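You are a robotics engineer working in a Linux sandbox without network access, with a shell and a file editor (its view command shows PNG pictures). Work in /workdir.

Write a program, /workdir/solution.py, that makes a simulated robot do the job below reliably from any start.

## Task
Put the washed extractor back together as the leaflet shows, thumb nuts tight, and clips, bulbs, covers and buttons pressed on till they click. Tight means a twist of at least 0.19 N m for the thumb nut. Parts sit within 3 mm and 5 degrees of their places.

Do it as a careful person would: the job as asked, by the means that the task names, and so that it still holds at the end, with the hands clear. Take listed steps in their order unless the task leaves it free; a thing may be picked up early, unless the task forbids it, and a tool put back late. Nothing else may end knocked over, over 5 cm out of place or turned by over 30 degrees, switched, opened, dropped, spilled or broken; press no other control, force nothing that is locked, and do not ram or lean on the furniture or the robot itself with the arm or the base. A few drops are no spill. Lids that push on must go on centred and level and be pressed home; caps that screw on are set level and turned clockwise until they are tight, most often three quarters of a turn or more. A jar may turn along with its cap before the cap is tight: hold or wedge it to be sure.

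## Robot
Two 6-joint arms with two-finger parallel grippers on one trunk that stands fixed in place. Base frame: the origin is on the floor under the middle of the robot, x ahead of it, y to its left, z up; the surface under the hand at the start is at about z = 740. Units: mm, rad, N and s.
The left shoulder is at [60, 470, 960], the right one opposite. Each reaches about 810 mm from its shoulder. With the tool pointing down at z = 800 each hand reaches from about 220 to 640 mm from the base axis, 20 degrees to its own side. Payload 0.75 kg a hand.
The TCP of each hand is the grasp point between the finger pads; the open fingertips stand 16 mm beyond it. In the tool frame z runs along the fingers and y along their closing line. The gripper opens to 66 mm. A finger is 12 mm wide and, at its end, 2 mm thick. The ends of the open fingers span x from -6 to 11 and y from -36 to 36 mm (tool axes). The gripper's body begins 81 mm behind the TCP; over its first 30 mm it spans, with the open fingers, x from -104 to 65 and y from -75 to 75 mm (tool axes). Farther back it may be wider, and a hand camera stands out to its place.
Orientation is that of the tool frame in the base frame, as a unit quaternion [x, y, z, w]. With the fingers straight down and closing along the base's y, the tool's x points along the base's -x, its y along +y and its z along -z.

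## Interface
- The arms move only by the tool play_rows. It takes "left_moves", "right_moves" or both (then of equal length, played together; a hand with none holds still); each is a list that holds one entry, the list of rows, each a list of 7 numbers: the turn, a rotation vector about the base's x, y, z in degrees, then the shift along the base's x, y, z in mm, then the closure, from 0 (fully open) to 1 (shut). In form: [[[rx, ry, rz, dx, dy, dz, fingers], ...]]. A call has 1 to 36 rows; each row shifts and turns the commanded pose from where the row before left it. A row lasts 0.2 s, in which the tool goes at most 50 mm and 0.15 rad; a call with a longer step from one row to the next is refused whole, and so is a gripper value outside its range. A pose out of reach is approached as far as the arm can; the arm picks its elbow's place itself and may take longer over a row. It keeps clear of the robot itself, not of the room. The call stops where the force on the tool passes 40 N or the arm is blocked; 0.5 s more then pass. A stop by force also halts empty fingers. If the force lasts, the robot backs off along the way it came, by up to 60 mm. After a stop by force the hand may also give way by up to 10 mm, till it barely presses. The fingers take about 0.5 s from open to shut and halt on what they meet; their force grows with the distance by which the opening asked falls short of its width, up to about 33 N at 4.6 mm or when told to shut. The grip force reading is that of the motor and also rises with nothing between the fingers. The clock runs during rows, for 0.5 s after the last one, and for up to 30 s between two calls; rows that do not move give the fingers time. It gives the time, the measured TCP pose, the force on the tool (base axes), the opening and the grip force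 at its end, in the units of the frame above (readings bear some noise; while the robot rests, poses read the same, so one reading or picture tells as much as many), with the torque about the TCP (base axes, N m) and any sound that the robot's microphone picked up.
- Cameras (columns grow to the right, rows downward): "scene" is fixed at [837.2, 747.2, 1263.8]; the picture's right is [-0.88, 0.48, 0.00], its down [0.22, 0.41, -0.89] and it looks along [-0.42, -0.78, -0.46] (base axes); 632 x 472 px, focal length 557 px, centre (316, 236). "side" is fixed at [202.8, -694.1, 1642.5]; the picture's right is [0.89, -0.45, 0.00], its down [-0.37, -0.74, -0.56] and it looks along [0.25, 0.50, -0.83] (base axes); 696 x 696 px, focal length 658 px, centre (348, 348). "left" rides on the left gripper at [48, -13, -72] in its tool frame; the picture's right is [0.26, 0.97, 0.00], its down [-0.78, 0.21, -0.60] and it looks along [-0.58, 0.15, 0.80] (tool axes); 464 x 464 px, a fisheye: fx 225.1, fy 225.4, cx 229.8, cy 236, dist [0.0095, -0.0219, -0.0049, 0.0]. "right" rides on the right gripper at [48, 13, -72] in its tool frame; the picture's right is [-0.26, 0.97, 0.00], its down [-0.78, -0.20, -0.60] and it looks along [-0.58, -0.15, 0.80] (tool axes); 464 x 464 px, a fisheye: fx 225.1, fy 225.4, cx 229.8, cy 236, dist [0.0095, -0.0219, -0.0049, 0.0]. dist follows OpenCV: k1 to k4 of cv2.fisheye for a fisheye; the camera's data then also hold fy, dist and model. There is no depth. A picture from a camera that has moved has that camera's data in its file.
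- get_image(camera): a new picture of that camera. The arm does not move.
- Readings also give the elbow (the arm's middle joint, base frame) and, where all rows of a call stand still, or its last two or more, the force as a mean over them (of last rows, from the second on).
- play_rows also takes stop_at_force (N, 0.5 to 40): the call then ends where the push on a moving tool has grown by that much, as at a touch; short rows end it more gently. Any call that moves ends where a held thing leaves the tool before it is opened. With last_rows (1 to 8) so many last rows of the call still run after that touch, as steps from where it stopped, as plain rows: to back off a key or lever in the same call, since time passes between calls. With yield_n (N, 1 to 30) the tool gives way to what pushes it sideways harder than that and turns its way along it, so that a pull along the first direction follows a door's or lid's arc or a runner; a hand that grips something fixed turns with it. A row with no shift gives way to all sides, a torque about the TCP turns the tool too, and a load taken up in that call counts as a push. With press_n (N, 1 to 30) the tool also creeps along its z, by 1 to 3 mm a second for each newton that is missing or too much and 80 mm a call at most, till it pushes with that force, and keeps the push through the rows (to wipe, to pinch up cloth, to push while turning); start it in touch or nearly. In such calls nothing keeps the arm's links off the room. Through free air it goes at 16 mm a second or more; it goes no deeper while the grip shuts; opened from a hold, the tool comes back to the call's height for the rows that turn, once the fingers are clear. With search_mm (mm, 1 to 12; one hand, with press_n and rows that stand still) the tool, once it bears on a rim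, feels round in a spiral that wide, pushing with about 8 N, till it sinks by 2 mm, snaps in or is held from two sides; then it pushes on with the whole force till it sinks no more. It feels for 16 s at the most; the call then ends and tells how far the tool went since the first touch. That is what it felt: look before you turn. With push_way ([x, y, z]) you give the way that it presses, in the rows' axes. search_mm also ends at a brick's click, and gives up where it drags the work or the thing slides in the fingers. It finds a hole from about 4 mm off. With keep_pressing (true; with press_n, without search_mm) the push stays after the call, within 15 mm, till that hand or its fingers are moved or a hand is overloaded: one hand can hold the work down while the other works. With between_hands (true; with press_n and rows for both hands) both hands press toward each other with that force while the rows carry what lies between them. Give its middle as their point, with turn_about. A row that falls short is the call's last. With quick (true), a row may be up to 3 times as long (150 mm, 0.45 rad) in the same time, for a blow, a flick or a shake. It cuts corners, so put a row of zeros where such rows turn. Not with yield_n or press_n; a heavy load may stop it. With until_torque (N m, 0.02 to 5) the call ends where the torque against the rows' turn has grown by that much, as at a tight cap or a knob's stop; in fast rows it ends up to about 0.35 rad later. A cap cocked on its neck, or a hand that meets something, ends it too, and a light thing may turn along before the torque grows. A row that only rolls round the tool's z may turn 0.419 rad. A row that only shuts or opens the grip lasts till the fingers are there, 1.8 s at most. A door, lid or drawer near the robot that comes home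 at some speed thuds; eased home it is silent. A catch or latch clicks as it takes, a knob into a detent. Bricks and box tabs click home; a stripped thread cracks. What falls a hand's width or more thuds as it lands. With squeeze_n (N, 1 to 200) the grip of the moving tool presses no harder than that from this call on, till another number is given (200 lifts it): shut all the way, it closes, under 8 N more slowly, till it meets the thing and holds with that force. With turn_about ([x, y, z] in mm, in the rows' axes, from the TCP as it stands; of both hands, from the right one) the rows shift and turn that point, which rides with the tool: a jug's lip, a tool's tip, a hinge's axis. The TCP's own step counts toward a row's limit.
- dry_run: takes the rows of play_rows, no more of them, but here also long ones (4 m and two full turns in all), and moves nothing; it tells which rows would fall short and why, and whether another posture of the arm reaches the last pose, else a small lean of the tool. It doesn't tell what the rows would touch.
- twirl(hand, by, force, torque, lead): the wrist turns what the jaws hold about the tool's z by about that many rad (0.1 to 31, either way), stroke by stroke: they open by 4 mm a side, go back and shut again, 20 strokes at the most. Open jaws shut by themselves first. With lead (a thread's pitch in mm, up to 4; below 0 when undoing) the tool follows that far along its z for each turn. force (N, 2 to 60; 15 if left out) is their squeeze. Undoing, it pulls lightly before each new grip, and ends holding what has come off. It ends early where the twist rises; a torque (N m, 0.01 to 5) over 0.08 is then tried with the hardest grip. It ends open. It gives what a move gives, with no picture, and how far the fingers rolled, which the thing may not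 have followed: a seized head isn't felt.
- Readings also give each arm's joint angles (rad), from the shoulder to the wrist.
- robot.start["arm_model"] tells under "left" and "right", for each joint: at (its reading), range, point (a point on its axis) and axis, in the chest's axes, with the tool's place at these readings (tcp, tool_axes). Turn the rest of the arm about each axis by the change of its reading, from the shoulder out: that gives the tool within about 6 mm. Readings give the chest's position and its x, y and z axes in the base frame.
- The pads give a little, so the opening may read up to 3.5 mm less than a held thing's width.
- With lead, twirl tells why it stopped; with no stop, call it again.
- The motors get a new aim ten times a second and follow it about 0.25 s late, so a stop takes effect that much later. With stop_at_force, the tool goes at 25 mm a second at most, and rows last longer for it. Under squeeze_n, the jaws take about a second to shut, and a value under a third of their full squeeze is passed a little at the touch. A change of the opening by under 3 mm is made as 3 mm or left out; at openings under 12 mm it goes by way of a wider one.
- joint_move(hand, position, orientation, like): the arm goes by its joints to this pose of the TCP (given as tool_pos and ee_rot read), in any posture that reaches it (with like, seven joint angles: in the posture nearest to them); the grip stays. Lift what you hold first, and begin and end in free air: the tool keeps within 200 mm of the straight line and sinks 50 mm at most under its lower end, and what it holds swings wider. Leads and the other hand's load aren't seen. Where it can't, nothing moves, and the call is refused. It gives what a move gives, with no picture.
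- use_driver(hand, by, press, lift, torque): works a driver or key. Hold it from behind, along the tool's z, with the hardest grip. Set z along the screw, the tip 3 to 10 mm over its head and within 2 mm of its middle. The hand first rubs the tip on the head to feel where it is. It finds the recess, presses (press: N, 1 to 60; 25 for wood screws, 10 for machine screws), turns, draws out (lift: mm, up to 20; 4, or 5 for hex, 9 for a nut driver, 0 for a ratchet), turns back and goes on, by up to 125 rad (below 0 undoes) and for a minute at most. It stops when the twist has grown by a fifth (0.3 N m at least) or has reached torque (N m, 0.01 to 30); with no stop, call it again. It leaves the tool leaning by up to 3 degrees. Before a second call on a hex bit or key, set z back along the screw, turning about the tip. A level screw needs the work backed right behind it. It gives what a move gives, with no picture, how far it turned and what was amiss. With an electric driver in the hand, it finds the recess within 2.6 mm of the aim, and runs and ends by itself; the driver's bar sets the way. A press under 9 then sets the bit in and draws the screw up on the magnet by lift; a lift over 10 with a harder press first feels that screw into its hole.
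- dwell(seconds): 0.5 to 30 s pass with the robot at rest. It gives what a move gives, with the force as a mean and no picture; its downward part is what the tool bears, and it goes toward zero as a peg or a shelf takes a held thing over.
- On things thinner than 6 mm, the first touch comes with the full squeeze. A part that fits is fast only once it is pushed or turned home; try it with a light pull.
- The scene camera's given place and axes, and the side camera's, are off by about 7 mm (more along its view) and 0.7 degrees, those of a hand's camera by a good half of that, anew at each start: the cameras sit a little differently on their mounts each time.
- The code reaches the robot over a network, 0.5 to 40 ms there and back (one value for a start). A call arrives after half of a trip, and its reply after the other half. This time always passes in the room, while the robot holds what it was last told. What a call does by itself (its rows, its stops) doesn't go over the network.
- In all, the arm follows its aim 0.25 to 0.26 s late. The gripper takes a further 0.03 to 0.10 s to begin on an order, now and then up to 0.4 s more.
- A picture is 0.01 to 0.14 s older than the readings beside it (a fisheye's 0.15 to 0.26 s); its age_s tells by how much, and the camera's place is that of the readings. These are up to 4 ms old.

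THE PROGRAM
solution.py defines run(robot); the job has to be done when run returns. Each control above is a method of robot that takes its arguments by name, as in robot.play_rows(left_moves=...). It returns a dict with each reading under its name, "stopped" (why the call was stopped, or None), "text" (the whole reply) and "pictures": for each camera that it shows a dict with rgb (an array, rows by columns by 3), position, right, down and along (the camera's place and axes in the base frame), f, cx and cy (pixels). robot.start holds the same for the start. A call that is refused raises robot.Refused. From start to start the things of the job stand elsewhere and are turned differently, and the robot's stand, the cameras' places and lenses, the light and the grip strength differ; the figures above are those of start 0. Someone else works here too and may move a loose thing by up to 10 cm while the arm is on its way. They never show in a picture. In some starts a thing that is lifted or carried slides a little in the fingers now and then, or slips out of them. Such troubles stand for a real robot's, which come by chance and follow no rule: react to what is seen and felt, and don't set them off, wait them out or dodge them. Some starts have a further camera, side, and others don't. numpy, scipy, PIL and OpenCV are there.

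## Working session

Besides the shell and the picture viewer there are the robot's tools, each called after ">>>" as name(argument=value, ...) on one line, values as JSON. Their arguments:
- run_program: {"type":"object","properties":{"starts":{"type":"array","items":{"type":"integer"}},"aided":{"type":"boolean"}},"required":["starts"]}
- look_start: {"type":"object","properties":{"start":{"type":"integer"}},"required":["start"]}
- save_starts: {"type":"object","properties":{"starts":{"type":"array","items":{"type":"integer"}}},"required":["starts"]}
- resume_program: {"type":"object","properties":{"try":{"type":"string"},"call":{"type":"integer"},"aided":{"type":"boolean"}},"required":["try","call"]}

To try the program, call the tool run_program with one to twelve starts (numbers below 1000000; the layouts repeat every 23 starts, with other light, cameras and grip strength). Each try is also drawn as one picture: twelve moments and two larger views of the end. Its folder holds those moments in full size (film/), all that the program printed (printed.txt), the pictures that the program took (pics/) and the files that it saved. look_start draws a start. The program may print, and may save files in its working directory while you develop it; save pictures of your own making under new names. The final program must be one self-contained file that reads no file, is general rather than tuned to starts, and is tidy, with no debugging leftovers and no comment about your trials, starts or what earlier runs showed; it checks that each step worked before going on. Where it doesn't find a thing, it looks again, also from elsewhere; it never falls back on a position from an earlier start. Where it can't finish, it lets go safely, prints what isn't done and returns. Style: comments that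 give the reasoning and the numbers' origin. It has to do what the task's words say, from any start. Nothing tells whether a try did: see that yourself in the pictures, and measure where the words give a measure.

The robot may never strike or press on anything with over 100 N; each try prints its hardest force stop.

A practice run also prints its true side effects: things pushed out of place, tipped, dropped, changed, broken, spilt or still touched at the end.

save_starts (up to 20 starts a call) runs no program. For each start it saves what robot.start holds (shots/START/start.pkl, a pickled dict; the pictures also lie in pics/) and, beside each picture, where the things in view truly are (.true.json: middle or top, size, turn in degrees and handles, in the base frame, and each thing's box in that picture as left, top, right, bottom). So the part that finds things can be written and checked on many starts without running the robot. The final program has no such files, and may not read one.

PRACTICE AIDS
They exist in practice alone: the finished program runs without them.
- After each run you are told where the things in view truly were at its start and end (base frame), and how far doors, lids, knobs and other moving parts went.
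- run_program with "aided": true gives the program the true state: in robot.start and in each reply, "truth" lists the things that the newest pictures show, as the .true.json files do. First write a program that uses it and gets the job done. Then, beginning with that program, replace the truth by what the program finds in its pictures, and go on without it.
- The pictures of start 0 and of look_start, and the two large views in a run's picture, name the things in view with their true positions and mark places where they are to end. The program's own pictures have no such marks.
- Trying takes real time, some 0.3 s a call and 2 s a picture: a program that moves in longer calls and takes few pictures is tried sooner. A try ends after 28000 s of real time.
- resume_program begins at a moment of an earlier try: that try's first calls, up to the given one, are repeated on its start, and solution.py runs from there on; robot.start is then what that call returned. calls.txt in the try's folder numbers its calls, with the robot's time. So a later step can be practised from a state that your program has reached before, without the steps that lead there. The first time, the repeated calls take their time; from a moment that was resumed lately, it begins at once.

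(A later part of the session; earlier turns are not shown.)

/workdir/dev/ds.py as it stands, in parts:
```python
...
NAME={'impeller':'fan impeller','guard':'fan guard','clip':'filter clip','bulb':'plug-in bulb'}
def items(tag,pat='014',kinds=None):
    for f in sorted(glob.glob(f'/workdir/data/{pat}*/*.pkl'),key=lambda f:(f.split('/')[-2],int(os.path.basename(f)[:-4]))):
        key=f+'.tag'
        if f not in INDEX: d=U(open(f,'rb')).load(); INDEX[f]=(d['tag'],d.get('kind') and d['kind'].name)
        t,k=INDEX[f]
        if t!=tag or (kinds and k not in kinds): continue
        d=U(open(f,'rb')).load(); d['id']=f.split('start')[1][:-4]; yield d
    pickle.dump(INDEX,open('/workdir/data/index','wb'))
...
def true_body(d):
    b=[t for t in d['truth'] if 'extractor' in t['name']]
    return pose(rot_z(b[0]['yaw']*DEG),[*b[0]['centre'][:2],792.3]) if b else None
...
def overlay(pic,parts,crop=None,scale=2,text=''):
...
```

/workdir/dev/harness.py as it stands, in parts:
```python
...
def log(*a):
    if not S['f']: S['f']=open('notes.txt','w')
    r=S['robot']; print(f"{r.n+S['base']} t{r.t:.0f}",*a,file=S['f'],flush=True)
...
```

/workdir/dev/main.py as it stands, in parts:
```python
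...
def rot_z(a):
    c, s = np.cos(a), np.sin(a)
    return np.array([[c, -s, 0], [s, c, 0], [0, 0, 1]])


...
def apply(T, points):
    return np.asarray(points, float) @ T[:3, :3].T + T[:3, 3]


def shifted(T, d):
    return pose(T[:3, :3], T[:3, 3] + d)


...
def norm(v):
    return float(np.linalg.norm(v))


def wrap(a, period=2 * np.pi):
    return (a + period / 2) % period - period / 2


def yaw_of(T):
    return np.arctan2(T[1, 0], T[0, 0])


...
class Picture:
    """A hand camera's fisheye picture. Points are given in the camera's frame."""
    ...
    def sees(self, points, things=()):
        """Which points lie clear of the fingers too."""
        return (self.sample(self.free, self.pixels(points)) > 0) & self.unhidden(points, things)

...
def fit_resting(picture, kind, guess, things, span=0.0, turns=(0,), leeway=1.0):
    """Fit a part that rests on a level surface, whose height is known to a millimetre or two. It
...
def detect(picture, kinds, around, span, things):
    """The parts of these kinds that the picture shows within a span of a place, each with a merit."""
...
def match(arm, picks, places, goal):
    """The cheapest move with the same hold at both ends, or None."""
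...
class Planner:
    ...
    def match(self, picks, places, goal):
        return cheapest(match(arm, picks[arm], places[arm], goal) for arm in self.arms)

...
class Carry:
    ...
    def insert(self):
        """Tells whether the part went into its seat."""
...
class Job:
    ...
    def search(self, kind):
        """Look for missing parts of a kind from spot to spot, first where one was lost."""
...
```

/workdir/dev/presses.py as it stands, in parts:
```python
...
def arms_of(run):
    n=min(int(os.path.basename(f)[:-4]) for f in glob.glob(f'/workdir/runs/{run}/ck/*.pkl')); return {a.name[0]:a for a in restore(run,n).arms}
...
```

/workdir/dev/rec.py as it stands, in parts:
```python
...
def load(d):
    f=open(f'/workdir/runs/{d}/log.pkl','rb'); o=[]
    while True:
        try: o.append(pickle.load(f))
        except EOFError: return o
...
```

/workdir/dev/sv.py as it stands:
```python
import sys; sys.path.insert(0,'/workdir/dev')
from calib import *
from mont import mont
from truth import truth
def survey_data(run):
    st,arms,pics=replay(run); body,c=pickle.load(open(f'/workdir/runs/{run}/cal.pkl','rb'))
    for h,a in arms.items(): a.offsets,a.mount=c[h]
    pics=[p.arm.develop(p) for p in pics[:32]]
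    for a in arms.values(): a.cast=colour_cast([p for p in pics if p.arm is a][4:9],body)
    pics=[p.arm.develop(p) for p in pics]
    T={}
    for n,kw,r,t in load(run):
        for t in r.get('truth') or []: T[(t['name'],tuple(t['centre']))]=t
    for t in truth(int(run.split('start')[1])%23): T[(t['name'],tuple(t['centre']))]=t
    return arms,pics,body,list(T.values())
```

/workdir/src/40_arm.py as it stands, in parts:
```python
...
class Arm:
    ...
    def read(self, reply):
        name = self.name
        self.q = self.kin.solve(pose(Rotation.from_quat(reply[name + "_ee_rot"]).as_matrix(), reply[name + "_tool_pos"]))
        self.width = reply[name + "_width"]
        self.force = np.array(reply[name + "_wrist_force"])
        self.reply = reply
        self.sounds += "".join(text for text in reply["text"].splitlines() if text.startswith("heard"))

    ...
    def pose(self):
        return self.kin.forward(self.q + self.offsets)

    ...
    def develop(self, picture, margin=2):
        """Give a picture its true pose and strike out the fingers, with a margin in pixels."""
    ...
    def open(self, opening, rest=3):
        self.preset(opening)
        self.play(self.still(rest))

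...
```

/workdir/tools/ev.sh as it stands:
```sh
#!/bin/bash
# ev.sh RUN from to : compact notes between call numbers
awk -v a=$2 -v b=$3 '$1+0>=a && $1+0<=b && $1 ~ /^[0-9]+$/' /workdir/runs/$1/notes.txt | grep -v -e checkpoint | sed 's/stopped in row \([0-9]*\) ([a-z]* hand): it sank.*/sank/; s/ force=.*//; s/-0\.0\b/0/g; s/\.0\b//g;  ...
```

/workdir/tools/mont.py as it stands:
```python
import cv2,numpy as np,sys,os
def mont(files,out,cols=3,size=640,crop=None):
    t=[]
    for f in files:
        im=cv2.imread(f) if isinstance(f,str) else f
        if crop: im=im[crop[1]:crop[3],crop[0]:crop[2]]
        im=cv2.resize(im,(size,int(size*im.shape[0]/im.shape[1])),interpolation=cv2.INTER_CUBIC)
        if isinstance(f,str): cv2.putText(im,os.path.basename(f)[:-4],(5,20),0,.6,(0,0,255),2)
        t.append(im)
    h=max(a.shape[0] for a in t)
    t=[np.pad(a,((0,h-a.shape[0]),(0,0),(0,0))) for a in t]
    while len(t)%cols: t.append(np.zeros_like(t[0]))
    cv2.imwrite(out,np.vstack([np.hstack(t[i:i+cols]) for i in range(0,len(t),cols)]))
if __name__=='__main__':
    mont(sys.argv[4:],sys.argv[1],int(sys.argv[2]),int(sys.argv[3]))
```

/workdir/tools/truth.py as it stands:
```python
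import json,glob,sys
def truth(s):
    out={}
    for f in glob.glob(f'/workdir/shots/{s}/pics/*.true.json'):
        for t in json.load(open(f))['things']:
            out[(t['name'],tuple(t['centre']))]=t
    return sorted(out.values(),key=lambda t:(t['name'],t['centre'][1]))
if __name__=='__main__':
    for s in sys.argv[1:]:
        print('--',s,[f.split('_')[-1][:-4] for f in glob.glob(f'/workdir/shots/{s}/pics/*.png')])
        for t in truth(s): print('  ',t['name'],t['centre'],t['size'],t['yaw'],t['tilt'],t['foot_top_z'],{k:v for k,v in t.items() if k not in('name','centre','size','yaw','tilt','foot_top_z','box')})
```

View /workdir/v/m1.png

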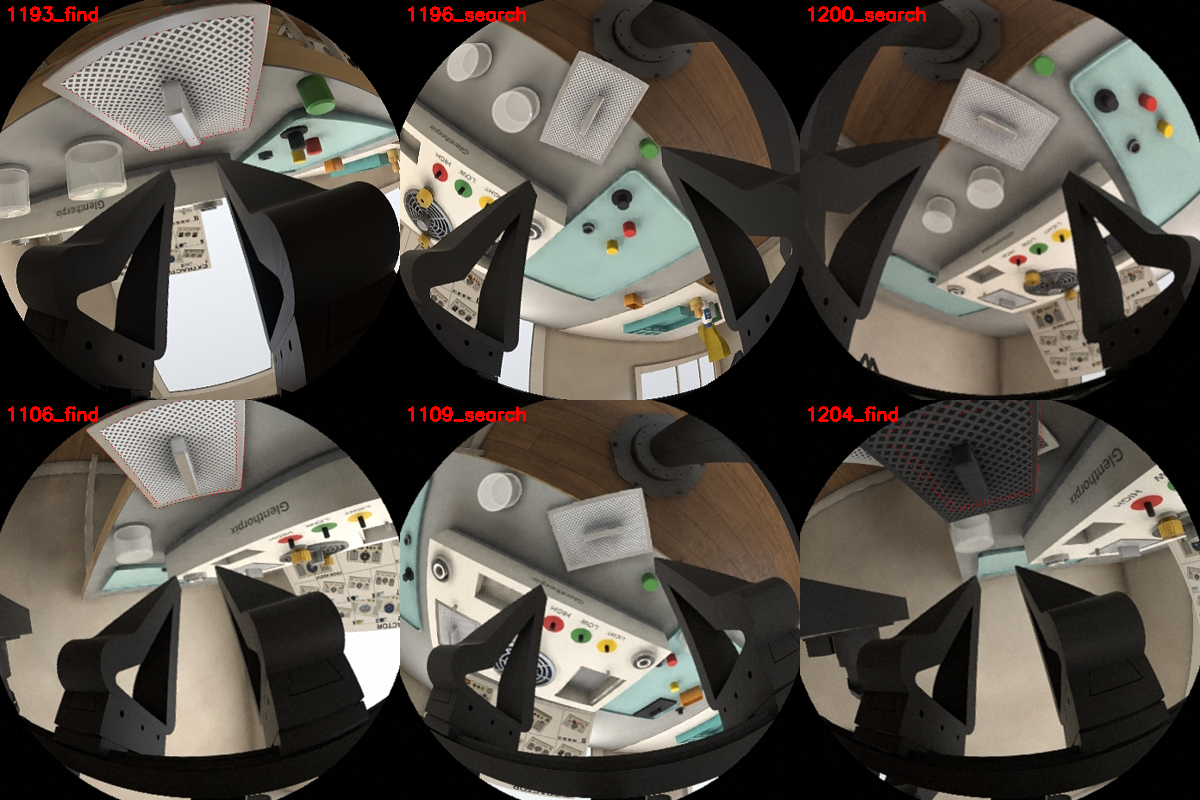

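```bash
cd /workdir; ls dev /tmp/*.py | tr '\n' ' '; grep -h "MOVE guard" runs/01[45]_*/notes.txt | grep -v seat | cut -c1-140; grep -H -A3 "guard has moved" runs/01[45]_*/notes.txt | grep MOVE | cut -c1-150; cat dev/det.py | head -50
```

```text
/tmp/a.py /tmp/an.py /tmp/an2.py /tmp/b.py /tmp/c.py /tmp/cup.py /tmp/cup2.py /tmp/d.py /tmp/dump.py /tmp/e.py /tmp/f.py /tmp/f2.py /tmp/g.py /tmp/j.py /tmp/j2.py /tmp/j3.py /tmp/j4.py /tmp/k.py /tmp/k2.py /tmp/maps.py /tmp/p9.py /tmp/pr.py /tmp/pr2.py /tmp/pr3.py /tmp/reach.py /tmp/reb.py /tmp/s.py /tmp/s2.py /tmp/side.py /tmp/st.py /tmp/sw.py /tmp/t1.py /tmp/t2.py /tmp/t3.py /tmp/t4.py /tmp/tr.py /tmp/w.py  dev: __pycache__ ba_body.py cal.pkl calib.py det.py dims.py ds.py ev_find.py ev_held.py exp_009.py extract.py fake.py harness.py joints.py jt.py kin.py main.py main014.py maps.py notes.py nuts.py old_80_job.py.txt parts_data.py plan.py presses.py rec.py resurvey.py sect.py sv.py sv2.py vis.py why.py 208 t312 r MOVE guard at=[442.9 -321.6 743.8] tilts=[0.1 0.0] cost=189.08 to=[340.0 -10.0 740.0]
runs/014_start18/notes.txt-261 t447 r MOVE guard at=[401.5 -501.8 744.9] tilts=[7.9 8.0] cost=68.31 to=seat
runs/015_start8/notes.txt-348 t540 r MOVE guard at=[422.9 -372.6 744.2] tilts=[8.2 8.0] cost=60.69 to=seat
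import sys; sys.path.insert(0,'/workdir/dev')
from sv import *
cv2.setNumThreads(1)
N={'impeller':'fan impeller','guard':'fan guard','clip':'filter clip','bulb':'plug-in bulb'}
for run in sys.argv[1:]:
    arms,pics,body,T=survey_data(run); t=time.time()
    leaf=find_leaflet(pics,body); things=[(BODY,body),(LEAFLET,leaf)]; t1=time.time(); g=Ground(pics,things); t2=time.time()
    S=[s for p in pics for s in look_at_all(p,COUNTS,things)]; F=pool(S,COUNTS)
    miss=[(t['name'],t['centre'][:2]) for t in T if 'extr' not in t['name'] and not any(t['name'].startswith(N.get(s.kind.name,s.kind.name)) and norm(s.middle[:2]-t['centre'][:2])<14 for s in F)]
    print(run,len(F),'miss',miss,'low',[(s.kind.name,round(float(s.merit),2)) for s in F if s.merit<.6],'lying',sum(is_lying(s.pose) for s in F),'false',[(s.kind.name,round(float(s.merit),2)) for s in sorted(S,key=lambda s:-s.merit) if not any(f.kind is s.kind and norm(f.middle-s.middle)<15 for f in F)][:3],len(g.trays),f'{time.time()-t2:.1f}s')
    pickle.dump((body,leaf,g,[(s.kind.name,s.pose) for s in F]),open(f'/workdir/runs/{run}/scene.pkl','wb'))
    G=level_grid((180,-760),(860,760),745,2.); best=np.full(G.shape[:2],1e9); im=np.zeros(G.shape,np.uint8)
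    for p in pics:
        uv=p.pixels(G); d=G-p.pose[:3,3]; c=np.linalg.norm(d,axis=2)**2/-d[...,2]; c[p.sample(p.free,uv)==0]=1e9; m=c<best; best[m]=c[m]; im[m]=p.sample(p.raw,uv)[m]
    im=im[...,::-1].copy()
    def dots(P,col):
        for u in ((P[:,:2]-[180,-760])/2).round().astype(int): cv2.circle(im,tuple(u),0,col,-1)
    for s in F: dots(apply(s.pose,s.kind.rims[:,:3]),(0,0,255))
    dots(apply(leaf,line((0,-200,0),(0,200,0),2)[:,:3]),(255,0,255))
    for h,P in g.trays: dots(apply(P,rectangle(0,0,0,*h)[:,:3]),(0,255,255))
    cv2.imwrite(f'/workdir/runs/{run}/map.png',im[::-1])
```

```bash
cd /workdir; cat dev/ds.py dev/ev_find.py; cat dev/sv2.py | head -30; grep -l "MOVE guard at=.*to=\[" runs/014_*/notes.txt
```

```text
"""the extracted looks with their truth"""
import sys; sys.path.insert(0,'/workdir/dev')
from harness import *
import collections
NAME={'impeller':'fan impeller','guard':'fan guard','clip':'filter clip','bulb':'plug-in bulb'}
def items(tag,pat='014',kinds=None):
    for f in sorted(glob.glob(f'/workdir/data/{pat}*/*.pkl'),key=lambda f:(f.split('/')[-2],int(os.path.basename(f)[:-4]))):
        key=f+'.tag'
        if f not in INDEX: d=U(open(f,'rb')).load(); INDEX[f]=(d['tag'],d.get('kind') and d['kind'].name)
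        t,k=INDEX[f]
        if t!=tag or (kinds and k not in kinds): continue
        d=U(open(f,'rb')).load(); d['id']=f.split('start')[1][:-4]; yield d
    pickle.dump(INDEX,open('/workdir/data/index','wb'))
INDEX=pickle.load(open('/workdir/data/index','rb')) if os.path.exists('/workdir/data/index') else {}
def true_body(d):
    b=[t for t in d['truth'] if 'extractor' in t['name']]
    return pose(rot_z(b[0]['yaw']*DEG),[*b[0]['centre'][:2],792.3]) if b else None
def true_part(d,near,B=None,within=25):
    """the truth entry nearest to a base-frame point; its centre is carried into the frame in which the body is at B"""
    c=[t for t in d['truth'] if t['name']==NAME.get(d['kind'].name,d['kind'].name)]
    M=B@inverse(true_body(d)) if B is not None else np.eye(4)
    c=[(norm(apply(M,t['centre'])-near),i) for i,t in enumerate(c) for _ in [0]] and sorted(((norm(apply(M,t['centre'])-near),t) for t in c),key=lambda x:x[0])
    if not c or c[0][0]>within: return None
    return dict(c[0][1],at=apply(M,c[0][1]['centre']))
def overlay(pic,parts,crop=None,scale=2,text=''):
    im=cv2.resize(pic.raw[...,::-1],None,fx=scale,fy=scale,interpolation=cv2.INTER_CUBIC)
    for (k,T),col in zip(parts,[(0,0,255),(0,255,0),(255,0,0)]*9):
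        for E,t in k.edges(pic)(T):
            if len(E):
                for u in pic.pixels(apply(T,E[:,:3])): cv2.circle(im,tuple(((u+.5)*scale-.5).round().astype(int)),1,col,-1)
    if crop:
        k,T=parts[0]; u=(pic.pixels(apply(T,[(0,0,k.height/2)]))[0]*scale).astype(int); h=crop*scale//2
        im=np.pad(im,((h,h),(h,h),(0,0)))[max(u[1],0):u[1]+2*h,max(u[0],0):u[0]+2*h].copy()
    cv2.putText(im,text,(5,20),0,.6,(0,0,255),2); return im
sys.path.insert(0,'/workdir/tools'); from mont import mont
import sys; sys.path.insert(0,'/workdir/dev')
from ds import *
rows=collections.defaultdict(list); bad=[]
for d in items('find',kinds=sys.argv[1:] or None):
    k,p=d['kind'],d['picture']; mid=(0,0,k.height/2)
    things=[(BODY,d['body']),(LEAFLET,d['leaflet'])]+[(a.solids,T) for a,T in d['parts']]
    t=true_part(d,apply(d['before'],mid),d['body'],14)
    if not t or (t['tilt']>3 and k is not BULB) or not p.sees(np.array([t['at']]),things)[0] or norm(p.pose[:3,3]-t['at'])>230: continue
    t0=time.time(); s=fit_resting(p,k,d['before'],things,12,(-10,-5,0,5,10) if k is not BULB else (-20,-10,0,10,20,160,170,180,190,200)); t0=time.time()-t0
    def err(T):
        e=apply(T,mid)-t['at']; y=wrap(yaw_of(T)-t['yaw']*DEG,np.pi)/DEG if k.period else 0
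        return np.r_[rot_z(-heading_of(p.tool))@e,y]
    sh,c=k.evidence(p,k.edges(p,things,k is not GUARD),s.pose,np.zeros((1,3)))
    r=np.r_[err(s.pose),s.fit.support,sh[0]/max(c[0],1),k.likeness(p,s.pose,things),s.in_view,s.fit.swell,t0]; rows[k.name].append(r)
    if s.fit.support<.66 or norm(r[:2])>8 or abs(r[3])>2.5: bad.append((d,s,r))
np.set_printoptions(precision=2)
for k,v in rows.items():
    v=np.array(v); print(k[:9],len(v),'err',np.median(v[:,:4],0),v[:,:4].std(0),'p5 sup,ev,like,view',np.percentile(v[:,4:8],5,0),'swell',v[:,8].mean().round(2),v[:,8].std().round(2),'t',v[:,9].mean().round(2))
print(len(bad))
bad=bad[::max(1,len(bad)//15)][:15]
if bad: mont([overlay(d['picture'],[(d['kind'],s.pose)],crop=int(40+4*d['kind'].radius),scale=2 if d['kind'].radius>30 else 4,text=d['id']+' %.1f %.1f y%.0f s%.2f'%(*r[:2],r[3],r[4])) for d,s,r in bad],'/workdir/v/m1.png',5,380)
"""survey pictures of a full run, with the true things and the run's first scene"""
import sys; sys.path.insert(0,'/workdir/dev')
from harness import *
from calib import Fake
from truth import truth
NAME={'impeller':'fan impeller','guard':'fan guard','clip':'filter clip','bulb':'plug-in bulb'}
def survey2(run):
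    if run.startswith('007'):
        import sv; return sv.survey_data(run)
    n=min(int(os.path.basename(f)[:-4]) for f in glob.glob(f'/workdir/runs/{run}/ck/*.pkl')); job=restore(run,n)
    arms={a.name:a for a in job.arms}; f=open(f'/workdir/runs/{run}/log.pkl','rb'); pickle.load(f); pics=[]; T={}
    for i in range(n):
        name,kw,r,_=pickle.load(f)
        for t in r.get('truth') or []: T[(t['name'],tuple(t['centre']))]=t
        if name=='get_image': a=arms[kw['camera']]; p=a.develop(Picture(r['pictures'][a.name])); p.arm=a; pics.append(p)
        else:
            for a in arms.values(): a.read(r)
    for t in truth(int(run.split('start')[1])%23): T[(t['name'],tuple(t['centre']))]=t
    return arms,pics[-32:],job.scene.body,list(T.values())
runs/014_start13/notes.txt
```

```bash
cd /workdir; cat > dev/ev_det.py <<'E'
"""pictures with a resting part of a kind in view -> data/det_KIND.pkl; evaluation of detect"""
import sys; sys.path.insert(0,'/workdir/dev')
from ds import *
from presses import arms_of
def collect(runs,kinds):
    out=collections.defaultdict(list)
    for run in runs:
        try: A={a.name:a for a in arms_of(run).values()}
        except Exception as e: print(run,e); continue
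        f=open(f'/workdir/runs/{run}/log.pkl','rb'); pickle.load(f); i=0; cnt=collections.Counter()
        while True:
            try: name,kw,r,_=pickle.load(f)
            except EOFError: break
            i+=1
            if name!='get_image':
                for a in A.values(): a.read(r)
                continue
            a=A[kw['camera']]; p=a.develop(Picture(r['pictures'][a.name])); T=r.get('truth') or []; B=true_body(dict(truth=T))
            things=[(BODY,B)] if B is not None else []
            for k in kinds:
                for t in T:
                    z=t['centre'][2]-k.height/2
                    if t['name']!=NAME.get(k.name,k.name) or t['tilt']>3 or not 738<z<747: continue
                    P=pose(rot_z(t['yaw']*DEG),[*t['centre'][:2],740 if z<742.3 else 744]); d=p.pose[:3,3]-P[:3,3]; where='table' if z<742.3 else 'tray'
                    if norm(d)<300 and p.sees(apply(P,k.rims[:,:3]),things).mean()>.6 and d[2]/norm(d)>.45 and a.width>12:
                        cnt[k,where]+=1
                        if where=='table' or cnt[k,where]%6==0: out[k.name].append((run[2:3]+run[9:]+f'/{i}',where,p,P,B))
    for k,v in out.items(): pickle.dump(v,open(f'/workdir/data/det_{k.split()[0]}.pkl','wb')); print(k,collections.Counter(x[1] for x in v))
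def evaluate(k,show=0):
    rows=collections.defaultdict(list); bad=[]
    for id,where,p,P,B in pickle.load(open(f'/workdir/data/det_{k.name.split()[0]}.pkl','rb')):
        things=[(BODY,B)] if B is not None else []
        S=detect(p,[k],P[:3,3]+[20,20,0],160,things); near=[s for s in S if norm((s.pose-P)[:2,3])<12]; s=max(near,key=lambda s:s.merit,default=None)
        f=fit_resting(p,k,shifted(P,[3,-3,0]),things,12,range(-10,11,5),leeway=3)
        e=lambda T:[norm((T-P)[:2,3]),abs(wrap(yaw_of(T)-yaw_of(P),np.pi))/DEG*(k.period>0)]
        rows[where].append([s.merit if s else 0,f.merit,*e(f.pose),*(e(s.pose) if s else (np.nan,)*2)])
        if not s or s.merit<.45: bad.append(overlay(p,[(k,f.pose)],scale=1,text=f'{id} {s.merit if s else 0:.2f} {f.merit:.2f}'))
    for w,v in rows.items():
        v=np.array(v); print(' ',k.name[:6],w,len(v),f'detected {np.mean(v[:,0]>.45):.2f} merit p50 {np.median(v[:,0]):.2f} | refit merit p10/50',np.percentile(v[:,1],[10,50]).round(2).tolist(),'pos p50/90',np.percentile(v[:,2],[50,90]).round(1).tolist(),'yaw',np.percentile(v[:,3],[50,90]).round(1).tolist(),'det yaw90 %.1f'%np.nanpercentile(v[:,5],90))
    if show and bad: mont(bad[::max(1,len(bad)//show)][:show],'/workdir/v/m1.png',4,300)
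if __name__=='__main__':
    collect([os.path.basename(r) for r in sorted(glob.glob('/workdir/runs/01[45]_*'))],[GREASE,GUARD,CHARCOAL,COVER])
    for k in (GREASE,GUARD,CHARCOAL,COVER): evaluate(k)
E
time python3 dev/ev_det.py 2>&1 | tail -20; ls -la data/det_*
```

```text
numpy/lib/_nanfunctions_impl.py:1406: RuntimeWarning: All-NaN slice encountered
  return _nanquantile_unchecked(
lamp cover Counter({'table': 186, 'tray': 28})
charcoal filter Counter({'tray': 40, 'table': 12})
guard Counter({'table': 23, 'tray': 10})
grease filter Counter({'tray': 47, 'table': 44})
  grease tray 47 detected 0.83 merit p50 0.89 | refit merit p10/50 [0.45, 0.91] pos p50/90 [4.7, 9.2] yaw [0.4, 1.0] det yaw90 1.0
  grease table 44 detected 0.00 merit p50 0.00 | refit merit p10/50 [0.0, 0.11] pos p50/90 [6.6, 14.2] yaw [0.8, 8.7] det yaw90 nan
  guard tray 10 detected 0.60 merit p50 0.50 | refit merit p10/50 [0.73, 0.84] pos p50/90 [3.0, 6.0] yaw [0.4, 1.0] det yaw90 1.2
  guard table 23 detected 0.00 merit p50 0.00 | refit merit p10/50 [0.8, 0.86] pos p50/90 [4.4, 4.8] yaw [0.5, 0.7] det yaw90 nan
  charco tray 40 detected 0.82 merit p50 0.80 | refit merit p10/50 [0.72, 0.97] pos p50/90 [4.7, 8.0] yaw [0.3, 0.9] det yaw90 0.9
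  charco table 12 detected 0.50 merit p50 0.24 | refit merit p10/50 [0.53, 0.8] pos p50/90 [1.3, 6.5] yaw [0.4, 0.6] det yaw90 1.0
  lamp c table 186 detected 0.54 merit p50 0.58 | refit merit p10/50 [0.54, 0.81] pos p50/90 [4.0, 7.8] yaw [0.0, 0.0] det yaw90 0.0
  lamp c tray 28 detected 0.61 merit p50 0.72 | refit merit p10/50 [0.28, 0.77] pos p50/90 [2.0, 8.3] yaw [0.0, 0.0] det yaw90 0.0
-rw-r--r-- 1 agent agent  56044931 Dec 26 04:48 data/det_charcoal.pkl
-rw-r--r-- 1 agent agent  98077383 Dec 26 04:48 data/det_grease.pkl
-rw-r--r-- 1 agent agent  35566576 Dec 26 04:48 data/det_guard.pkl
-rw-r--r-- 1 agent agent 230640206 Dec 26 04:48 data/det_lamp.pkl
real	0m36.009s
user	0m33.074s
sys	0m2.608s
```

```bash
cd /workdir; cat > /tmp/t.py <<'E'
import sys; sys.path.insert(0,'/workdir/dev')
from ev_det import *
import warnings; warnings.simplefilter('ignore')
for tone,c in (((1,-.5,0),.16),((1,0,0),.2),((1,-.3,-.3),.14)):
    GREASE.tone,GREASE.contrast=tone,c; print(tone); evaluate(GREASE)
evaluate(GUARD,8)
E
python3 /tmp/t.py
```

```text
(1, -0.5, 0)
  grease tray 47 detected 0.89 merit p50 0.93 | refit merit p10/50 [0.53, 0.98] pos p50/90 [5.4, 9.6] yaw [0.4, 0.9] det yaw90 0.8
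  grease table 44 detected 0.55 merit p50 0.56 | refit merit p10/50 [0.03, 0.89] pos p50/90 [5.7, 6.9] yaw [0.4, 0.9] det yaw90 0.9
(1, 0, 0)
  grease tray 47 detected 0.72 merit p50 0.78 | refit merit p10/50 [0.5, 0.98] pos p50/90 [4.9, 10.7] yaw [0.4, 0.9] det yaw90 0.8
  grease table 44 detected 0.57 merit p50 0.58 | refit merit p10/50 [0.05, 0.91] pos p50/90 [5.7, 6.9] yaw [0.4, 0.9] det yaw90 0.9
(1, -0.3, -0.3)
  grease tray 47 detected 0.91 merit p50 0.93 | refit merit p10/50 [0.51, 0.99] pos p50/90 [4.7, 9.5] yaw [0.4, 0.9] det yaw90 0.8
  grease table 44 detected 0.39 merit p50 0.00 | refit merit p10/50 [0.02, 0.84] pos p50/90 [5.9, 6.9] yaw [0.4, 0.9] det yaw90 0.8
  guard tray 10 detected 0.60 merit p50 0.50 | refit merit p10/50 [0.73, 0.84] pos p50/90 [3.0, 6.0] yaw [0.4, 1.0] det yaw90 1.2
  guard table 23 detected 0.00 merit p50 0.00 | refit merit p10/50 [0.8, 0.86] pos p50/90 [4.4, 4.8] yaw [0.5, 0.7] det yaw90 nan
```

View /workdir/v/m1.png

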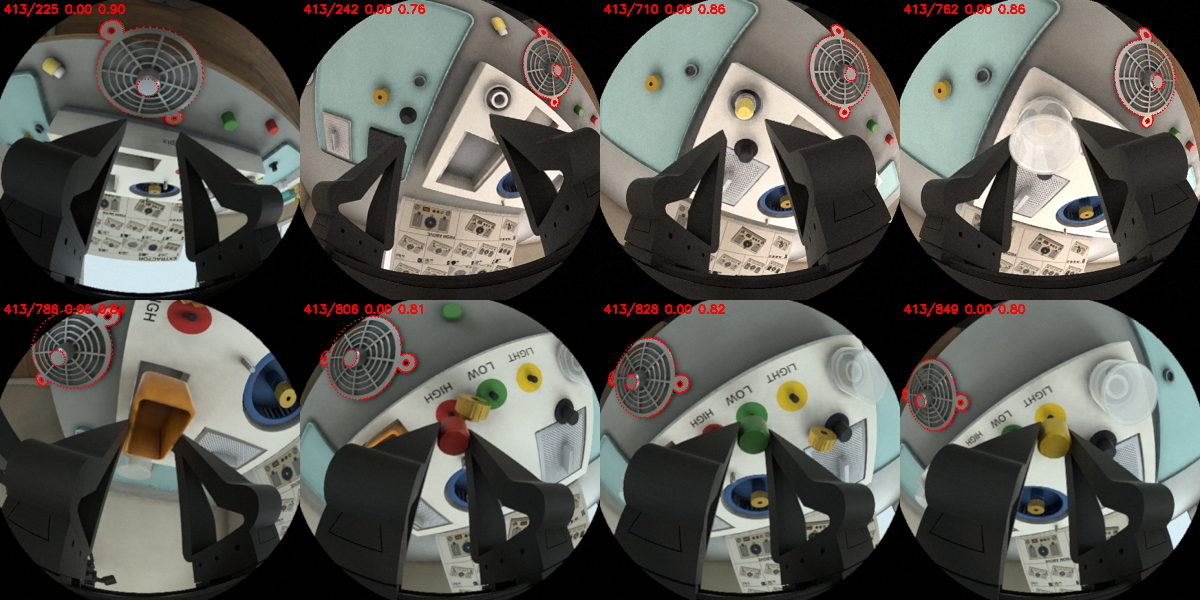

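```bash
cd /workdir; cat > /tmp/t.py <<'E'
import sys; sys.path.insert(0,'/workdir/dev')
from ev_det import *
import warnings; warnings.simplefilter('ignore')
for tone,c in (((1,-.5,0),.12),((1,-.5,0),.08),((1,0,0),.15)):
    GUARD.tone,GUARD.contrast=tone,c; print(tone); evaluate(GUARD)
GREASE.tone,GREASE.contrast=(1,-.5,0),.13; evaluate(GREASE,8)
E
python3 /tmp/t.py
```

```text
(1, -0.5, 0)
  guard tray 10 detected 0.20 merit p50 0.00 | refit merit p10/50 [0.73, 0.84] pos p50/90 [3.0, 6.0] yaw [0.4, 1.0] det yaw90 0.7
  guard table 23 detected 0.52 merit p50 0.45 | refit merit p10/50 [0.8, 0.86] pos p50/90 [4.4, 4.8] yaw [0.5, 0.7] det yaw90 7.7
(1, -0.5, 0)
  guard tray 10 detected 0.20 merit p50 0.00 | refit merit p10/50 [0.73, 0.84] pos p50/90 [3.0, 6.0] yaw [0.4, 1.0] det yaw90 0.7
  guard table 23 detected 0.52 merit p50 0.45 | refit merit p10/50 [0.8, 0.86] pos p50/90 [4.4, 4.8] yaw [0.5, 0.7] det yaw90 7.7
(1, 0, 0)
  guard tray 10 detected 0.00 merit p50 0.00 | refit merit p10/50 [0.73, 0.84] pos p50/90 [3.0, 6.0] yaw [0.4, 1.0] det yaw90 nan
  guard table 23 detected 0.52 merit p50 0.45 | refit merit p10/50 [0.8, 0.86] pos p50/90 [4.4, 4.8] yaw [0.5, 0.7] det yaw90 7.7
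  grease tray 47 detected 0.89 merit p50 0.93 | refit merit p10/50 [0.53, 0.98] pos p50/90 [4.7, 9.6] yaw [0.4, 1.0] det yaw90 0.8
  grease table 44 detected 0.55 merit p50 0.56 | refit merit p10/50 [0.03, 0.9] pos p50/90 [5.6, 6.7] yaw [0.4, 0.8] det yaw90 0.9
```

View /workdir/v/m1.png

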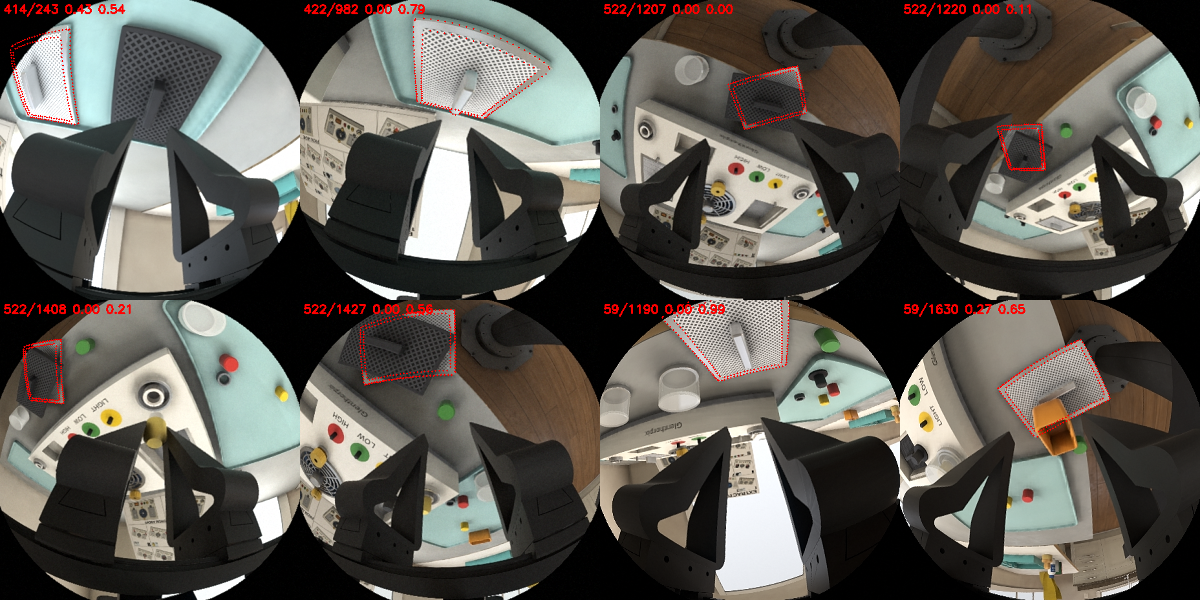

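```bash
cd /workdir; python3 - <<'E'
import re,glob,collections
R=collections.defaultdict(list)
for f in sorted(glob.glob('runs/015_*/notes.txt')):
    for l in open(f):
        m=re.match(r'(\d+) t\d+ \w inspect (.*) at=\[(.*?)\] want=(\S+) sup=(\S+) n=(\d+) true=(.*)',l)
        if m:
            at=[float(x) for x in m[3].split()]; t=re.search(r',([\d.]+)\] y\S+ t(\S+)',m[7])
            R[m[2]].append(f"{at[2]:+.1f}/{float(m[5]):.1f}"+(f"({float(t[1])-792.3-float(m[4]):.0f}{',t'+t[2] if t and float(t[2])>2 else ''})" if t else ''))
for k,v in R.items(): print(k,' '.join(v))
E
```

```text
impeller -0.6/0.8(14) -0.6/0.8(14) -0.5/0.9(14) -0.3/0.9(14) -0.3/0.9(14) -0.2/0.9(14)
thumb nut +0.3/1.0(7) +0.5/1.0(7) +0.5/0.9(7) +0.1/0.9(8) +0.2/0.9(8) -0.0/0.9(8) +1.2/0.9(8) +1.2/0.9(8) +1.6/0.9(8) +0.9/1.0(7) +0.3/1.0(7) +0.3/1.0(7) +0.7/1.0(8) +0.1/0.9(8) -0.1/0.9(8) +0.4/1.0(8) +0.6/0.9(8) +1.0/0.8(8) +0.4/0.9(7) +0.4/1.0(7) +0.6/1.0(7) +0.4/0.9(8) -0.8/0.9(8) -0.4/1.0(8) +0.0/1.0(8) -0.4/1.0(8) -0.0/0.9(8) +0.6/1.0(7) +0.9/1.0(7) +0.7/1.0(7) +0.0/0.0(8) +0.2/1.0(8) -0.1/1.0(8) +0.6/0.9(8) +0.4/1.0(8) +0.0/0.7(8) +0.2/1.0(7) -0.3/1.0(7) +0.2/1.0(7) +0.4/0.9(8) +0.2/1.0(8) -0.1/1.0(8) +1.7/0.9(8) +0.0/1.0(8) +5.3/0.9(12) +0.7/1.0(7) +0.5/1.0(7) +0.7/1.0(7) +1.0/0.9(8) +0.8/0.9(8) +0.4/0.9(8) +0.0/1.0(8) +0.9/0.9(8) +1.2/0.9(8)
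guard +0.4/0.9(10) -0.5/0.7(10) -1.1/0.3 -0.2/0.6(10) -0.2/0.7(10) +0.3/0.8(10) +0.1/0.4 -2.1/0.4 -0.9/0.3 +1.1/0.6(10) +0.5/0.9(10) +0.5/0.8(10) +0.4/0.7(10) +0.3/0.6(10) +0.5/0.7(10) +0.6/0.7(10) +0.7/0.8(10) +0.5/0.7(10) +0.1/0.7(10) +0.8/0.8(10) +1.2/0.8(10) +0.6/0.8(10) +0.6/0.9(10) +1.5/0.7(10) +0.7/0.8(10) -0.9/0.9(10)
charcoal filter +1.8/0.7(11) +2.2/0.8(11) +0.3/0.8(11) +0.7/0.8(11) +2.4/0.7(11) +2.5/0.9(11) +2.2/0.8(11) +2.7/0.8(11) +0.6/0.9(11) +0.8/0.7(11) +0.7/0.5(11)
grease filter +6.5/0.6(-14) +3.7/0.7(-14) +3.6/0.7(-14) +7.7/0.6(-14) +6.3/0.7(-14) +3.1/0.8(-14) +3.9/0.8(-14) +3.4/0.6(11) +2.2/0.9(-14) +0.9/0.9(-14)
clip -2.4/0.8(9) -0.9/0.7(9) -1.9/0.9(9) -0.5/0.8(10) -0.3/0.8(10) -2.1/0.9(9) -2.7/0.8(9) -2.2/0.8(9) -1.6/0.8(9) -1.3/0.9(9) -1.7/0.9(9) -1.9/0.8(9) -1.2/0.8(9) +0.2/0.6(10) +0.3/0.6(10) +0.0/0.5(10) +0.7/0.6(10) -0.9/0.6(9)
bulb -4.8/0.9(14) -1.8/0.9(14) -4.4/0.9(14) -4.3/0.9(14) -3.2/0.8(14) -3.3/0.8(14) -0.9/0.9(14) -2.5/0.9(14) -2.5/0.9(14) +0.1/0.8(15) -0.1/0.9(15) +0.2/0.8(15) -0.1/0.9(15) +0.1/0.8(15) +0.0/1.0(15) +0.6/0.9(15) -4.1/0.9(14) -1.4/0.9(15) -2.5/0.9(15) -1.9/0.9(15) -2.3/0.9(15) -3.7/0.9(14)
lamp cover -0.5/0.7(17) -3.0/0.9 -4.3/0.7 -4.4/0.7(17) -3.0/0.7 -5.3/0.7(17) -3.7/0.8 -3.0/0.7(17) -2.6/0.7 -0.8/0.6 +0.1/0.5 +1.2/0.4 +2.8/0.3 -6.3/0.3 -3.5/0.8 -4.0/0.7 -2.0/0.9(17)
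grease cup +0.0/0.9(16) -0.1/0.9(16) -0.9/0.8(16) +0.7/0.7(16) +0.7/1.0(16) -1.1/0.8(16)
red button -2.4/0.7 -2.0/0.8 -3.2/0.8 -2.4/0.8 -2.2/0.8 -1.8/0.9
green button +12.8/1.0 -2.1/0.7 -2.4/0.8 -2.1/0.8 -1.6/0.8 -2.0/0.8
yellow button -2.6/0.8 -1.5/0.8 -1.6/0.8 -2.4/0.8 -2.8/0.9 -2.4/0.9 -2.4/0.7 -3.2/0.8
```

```bash
cd /workdir; grep -E " pull |SLIDE|slid |blocked" runs/015_start4/notes.txt | sed -E 's/ t[0-9]+ / /; s/ +> stopped.*blocked.*/ B/; s/ l pull +| r pull +/ /; s/force=/f/; s/step=/s/; s/ turn=.*F=/ F/; s/\.[0-9]+//g; s/off=//' | awk '/ B$/{printf "B ";next} {print}' | cut -d' ' -f1- | head -42 | paste - - | cut -c1-150; grep -E "green button|AGAIN" runs/015_start12/notes.txt | cut -c1-140 | tail -8
```

```text
1260 - SLIDE  shift=[-70 -15 0]	1267 f6 s1 [-1 0 0] F[21 -4 -4]
1268 f7 s3 [-5 0 0] F[21 -2 -5]	1269 f7 s3 [-8 0 0] F[24 -3 -4]
1270 f8 s4 [-12 -0 0] F[22 -0 -3]	1271 f8 s6 [-18 -1 0] F[24 -4 -7]
B 1272 f8 s4 [-23 -2 0] F[0 -4 0]	B 1273 f9 s4 [-27 -3 0] F[-0 -1 0]
B 1274 f9 s5 [-33 -4 0] F[-1 -0 -1]	B 1275 f9 s3 [-36 -4 0] F[0 -1 0]
B 1276 f10 s3 [-39 -4 0] F[1 -3 0]	B 1277 f11 s5 [-44 -5 1] F[-1 -0 -0]
B 1278 f11 s2 [-47 -5 1] F[0 -3 0]	B 1279 f12 s0 [-48 -4 1] F[2 -3 -0]
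B 1280 f13 s3 [-51 -5 1] F[3 -5 2]	B 1281 f14 s3 [-54 -5 1] F[1 -2 2]
B 1282 f14 s1 [-56 -5 1] F[0 -2 2]	B 1283 f15 s3 [-60 -5 1] F[0 -2 2]
B 1284 f16 s2 [-63 -5 1] F[0 -1 2]	B 1285 f17 s3 [-67 -5 1] F[0 -2 1]
B 1286 f17 s2 [-69 -5 1] F[0 -0 0]	1291 - slid  by=[4 -65 -0 -0 0 -0] pulled=[-65 -6 -0]
1521 - SLIDE  shift=[65 6 0]	1528 f6 s0 [0 -1 0] F[-26 11 8]
1529 f7 s1 [1 -1 -0] F[-27 10 7]	1530 f8 s2 [4 -2 -0] F[-27 6 10]
B 1531 f9 s4 [8 -2 -0] F[2 -2 2]	B 1532 f9 s0 [8 -2 -0] F[-1 2 1]
B 1533 f11 s3 [12 -3 -0] F[2 0 1]	B 1534 f12 s3 [15 -3 -0] F[0 2 -0]
B 1535 f12 s2 [17 -3 -0] F[3 -2 4]	B 1536 f13 s2 [20 -4 -0] F[1 1 -0]
B 1537 f14 s1 [22 -4 -0] F[1 -0 3]	B 1538 f15 s3 [26 -4 -0] F[0 0 2]
B 1539 f16 s2 [28 -4 0] F[0 0 2]	B 1540 f16 s2 [31 -4 -0] F[0 1 2]
B 1541 f17 s2 [33 -4 0] F[-1 4 -3]	B 1542 f18 s3 [37 -4 0] F[4 -4 1]
B 1543 f19 s2 [39 -4 0] F[2 -3 -3]	B 1544 f20 s2 [42 -4 0] F[3 -2 1]
B 1545 f20 s2 [45 -3 0] F[4 -3 1]	B 1546 f20 s1 [46 -3 0] F[2 -1 2]
94 t114 survey 19 [513.   9.] [('grease filter', [614.0, 287.0], 0.55), ('green button', [667.0, 125.0], 0.57)] []
1901 t2574 == checkpoint green button
1953 t2646 l MOVE green button at=[666.7 124.6 739.9] tilts=[-35.0 -35.1] cost=162.44 to=seat
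1957 t2657 l find green button merit=0.90 moved=[2.7 -1.1 -0.3 -0.1 -0.0 -0.0]
1961 t2660 l find green button merit=0.95 moved=[-0.4 0.1 -0.2 -0.1 -0.0 0.0]
1969 t2672 l sight green button held=0.98 slid=[-0.8 0.1 -0.0 0.2 -0.3 0.5] w=18.70
1974 t2677 l sight green button held=0.86 slid=[-0.1 0.0 0.3 0.1 0.4 0.2] w=18.70
1986 t2691 l inspect green button at=[3.6 1.7 12.8] want=1.00 sup=0.96 n=81 true=
```

```bash
cd /workdir; bash tools/ev.sh 015_start12 1974 1987 | cut -c1-150; bash tools/ev.sh 015_start9 1808 1830 | cut -c1-150; cd runs; python3 /workdir/tools/mont.py /workdir/v/m1.png 3 400 015_start12/o/1986_inspect.jpg 015_start12/o/$(ls 015_start12/o | awk -F_ '$1>1995 && $2~/sight/' | head -1) 015_start9/o/$(ls 015_start9/o | awk -F_ '$1<1815 && $2~/find/' | tail -1)
```

```text
1974 l sight green button held=0.86 slid=[-0.1 0 0.3 0.1 0.4 0.2] w=18.70
1974 - body sup=0.92 n=167 off=[-1 0 -0.1 -0.2 0.1 0]
1977 l offered at=[-0.6 -0.4 14.1] bias=[0 0 0]
1978 lower[0 0.4 8.3][-0.4 0.1 4.3][-0.5 -0.2 -0.9]
1981 > heard: snap
1981 l pressed by=20 at=[-1.9 2.8 -6.8] F=[1.5 -11.3 27.4] w=18.50
1982 l relaxed at=[-1.4 2.4 -6.3] F=[-3.6 3.7 1.5]
1986 - body sup=0.93 n=304 off=[-0.3 -0.5 0.4 0 0.2 -0.1]
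1986 l inspect green button at=[3.6 1.7 12.8] want=1.00 sup=0.96 n=81 true=
1986 l MOVE yellow button at=[457.7 308.4 743.7] tilts=[0 0] cost=15.46 to=seat
1809 r find red button merit=0.88 moved=[-0.3 1.1 0.4 0.1 0 0]
1812 r find red button merit=0.87 moved=[-0.5 -0.4 1.5 0.1 0 0]
1815 > stopped in row 3 (right hand): the force on the tool passed its limit at 40 N (the readings are from after the stop)
1815 r grip off=[-8.9 2.6 -15.6 -1.3 -1.7 0.1] missed=18.23 width=33.60 want=20
1817 - SETBACK why=no good grip on the red button
1817 r MOVE red button at=[332.7 -1.7 741.9] tilts=[0.2 0] cost=18.03 to=seat
1820 r find red button merit=0.85 moved=[-9.7 5 0.2 0.1 0 0]
1824 r find red button merit=0.92 moved=[-0.3 0.2 0.9 0.1 0 0]
1827 > stopped in row 3 (right hand): the force on the tool passed its limit at 40 N (the readings are from after the stop)
1827 r grip off=[-1.9 5.1 -14.4 -1.2 -0.8 0] missed=15.44 width=33.80 want=20
1829 - SETBACK why=no good grip on the red button
1829 r MOVE red button at=[337.7 8.4 743] tilts=[-0.2 0] cost=18.11 to=seat
```

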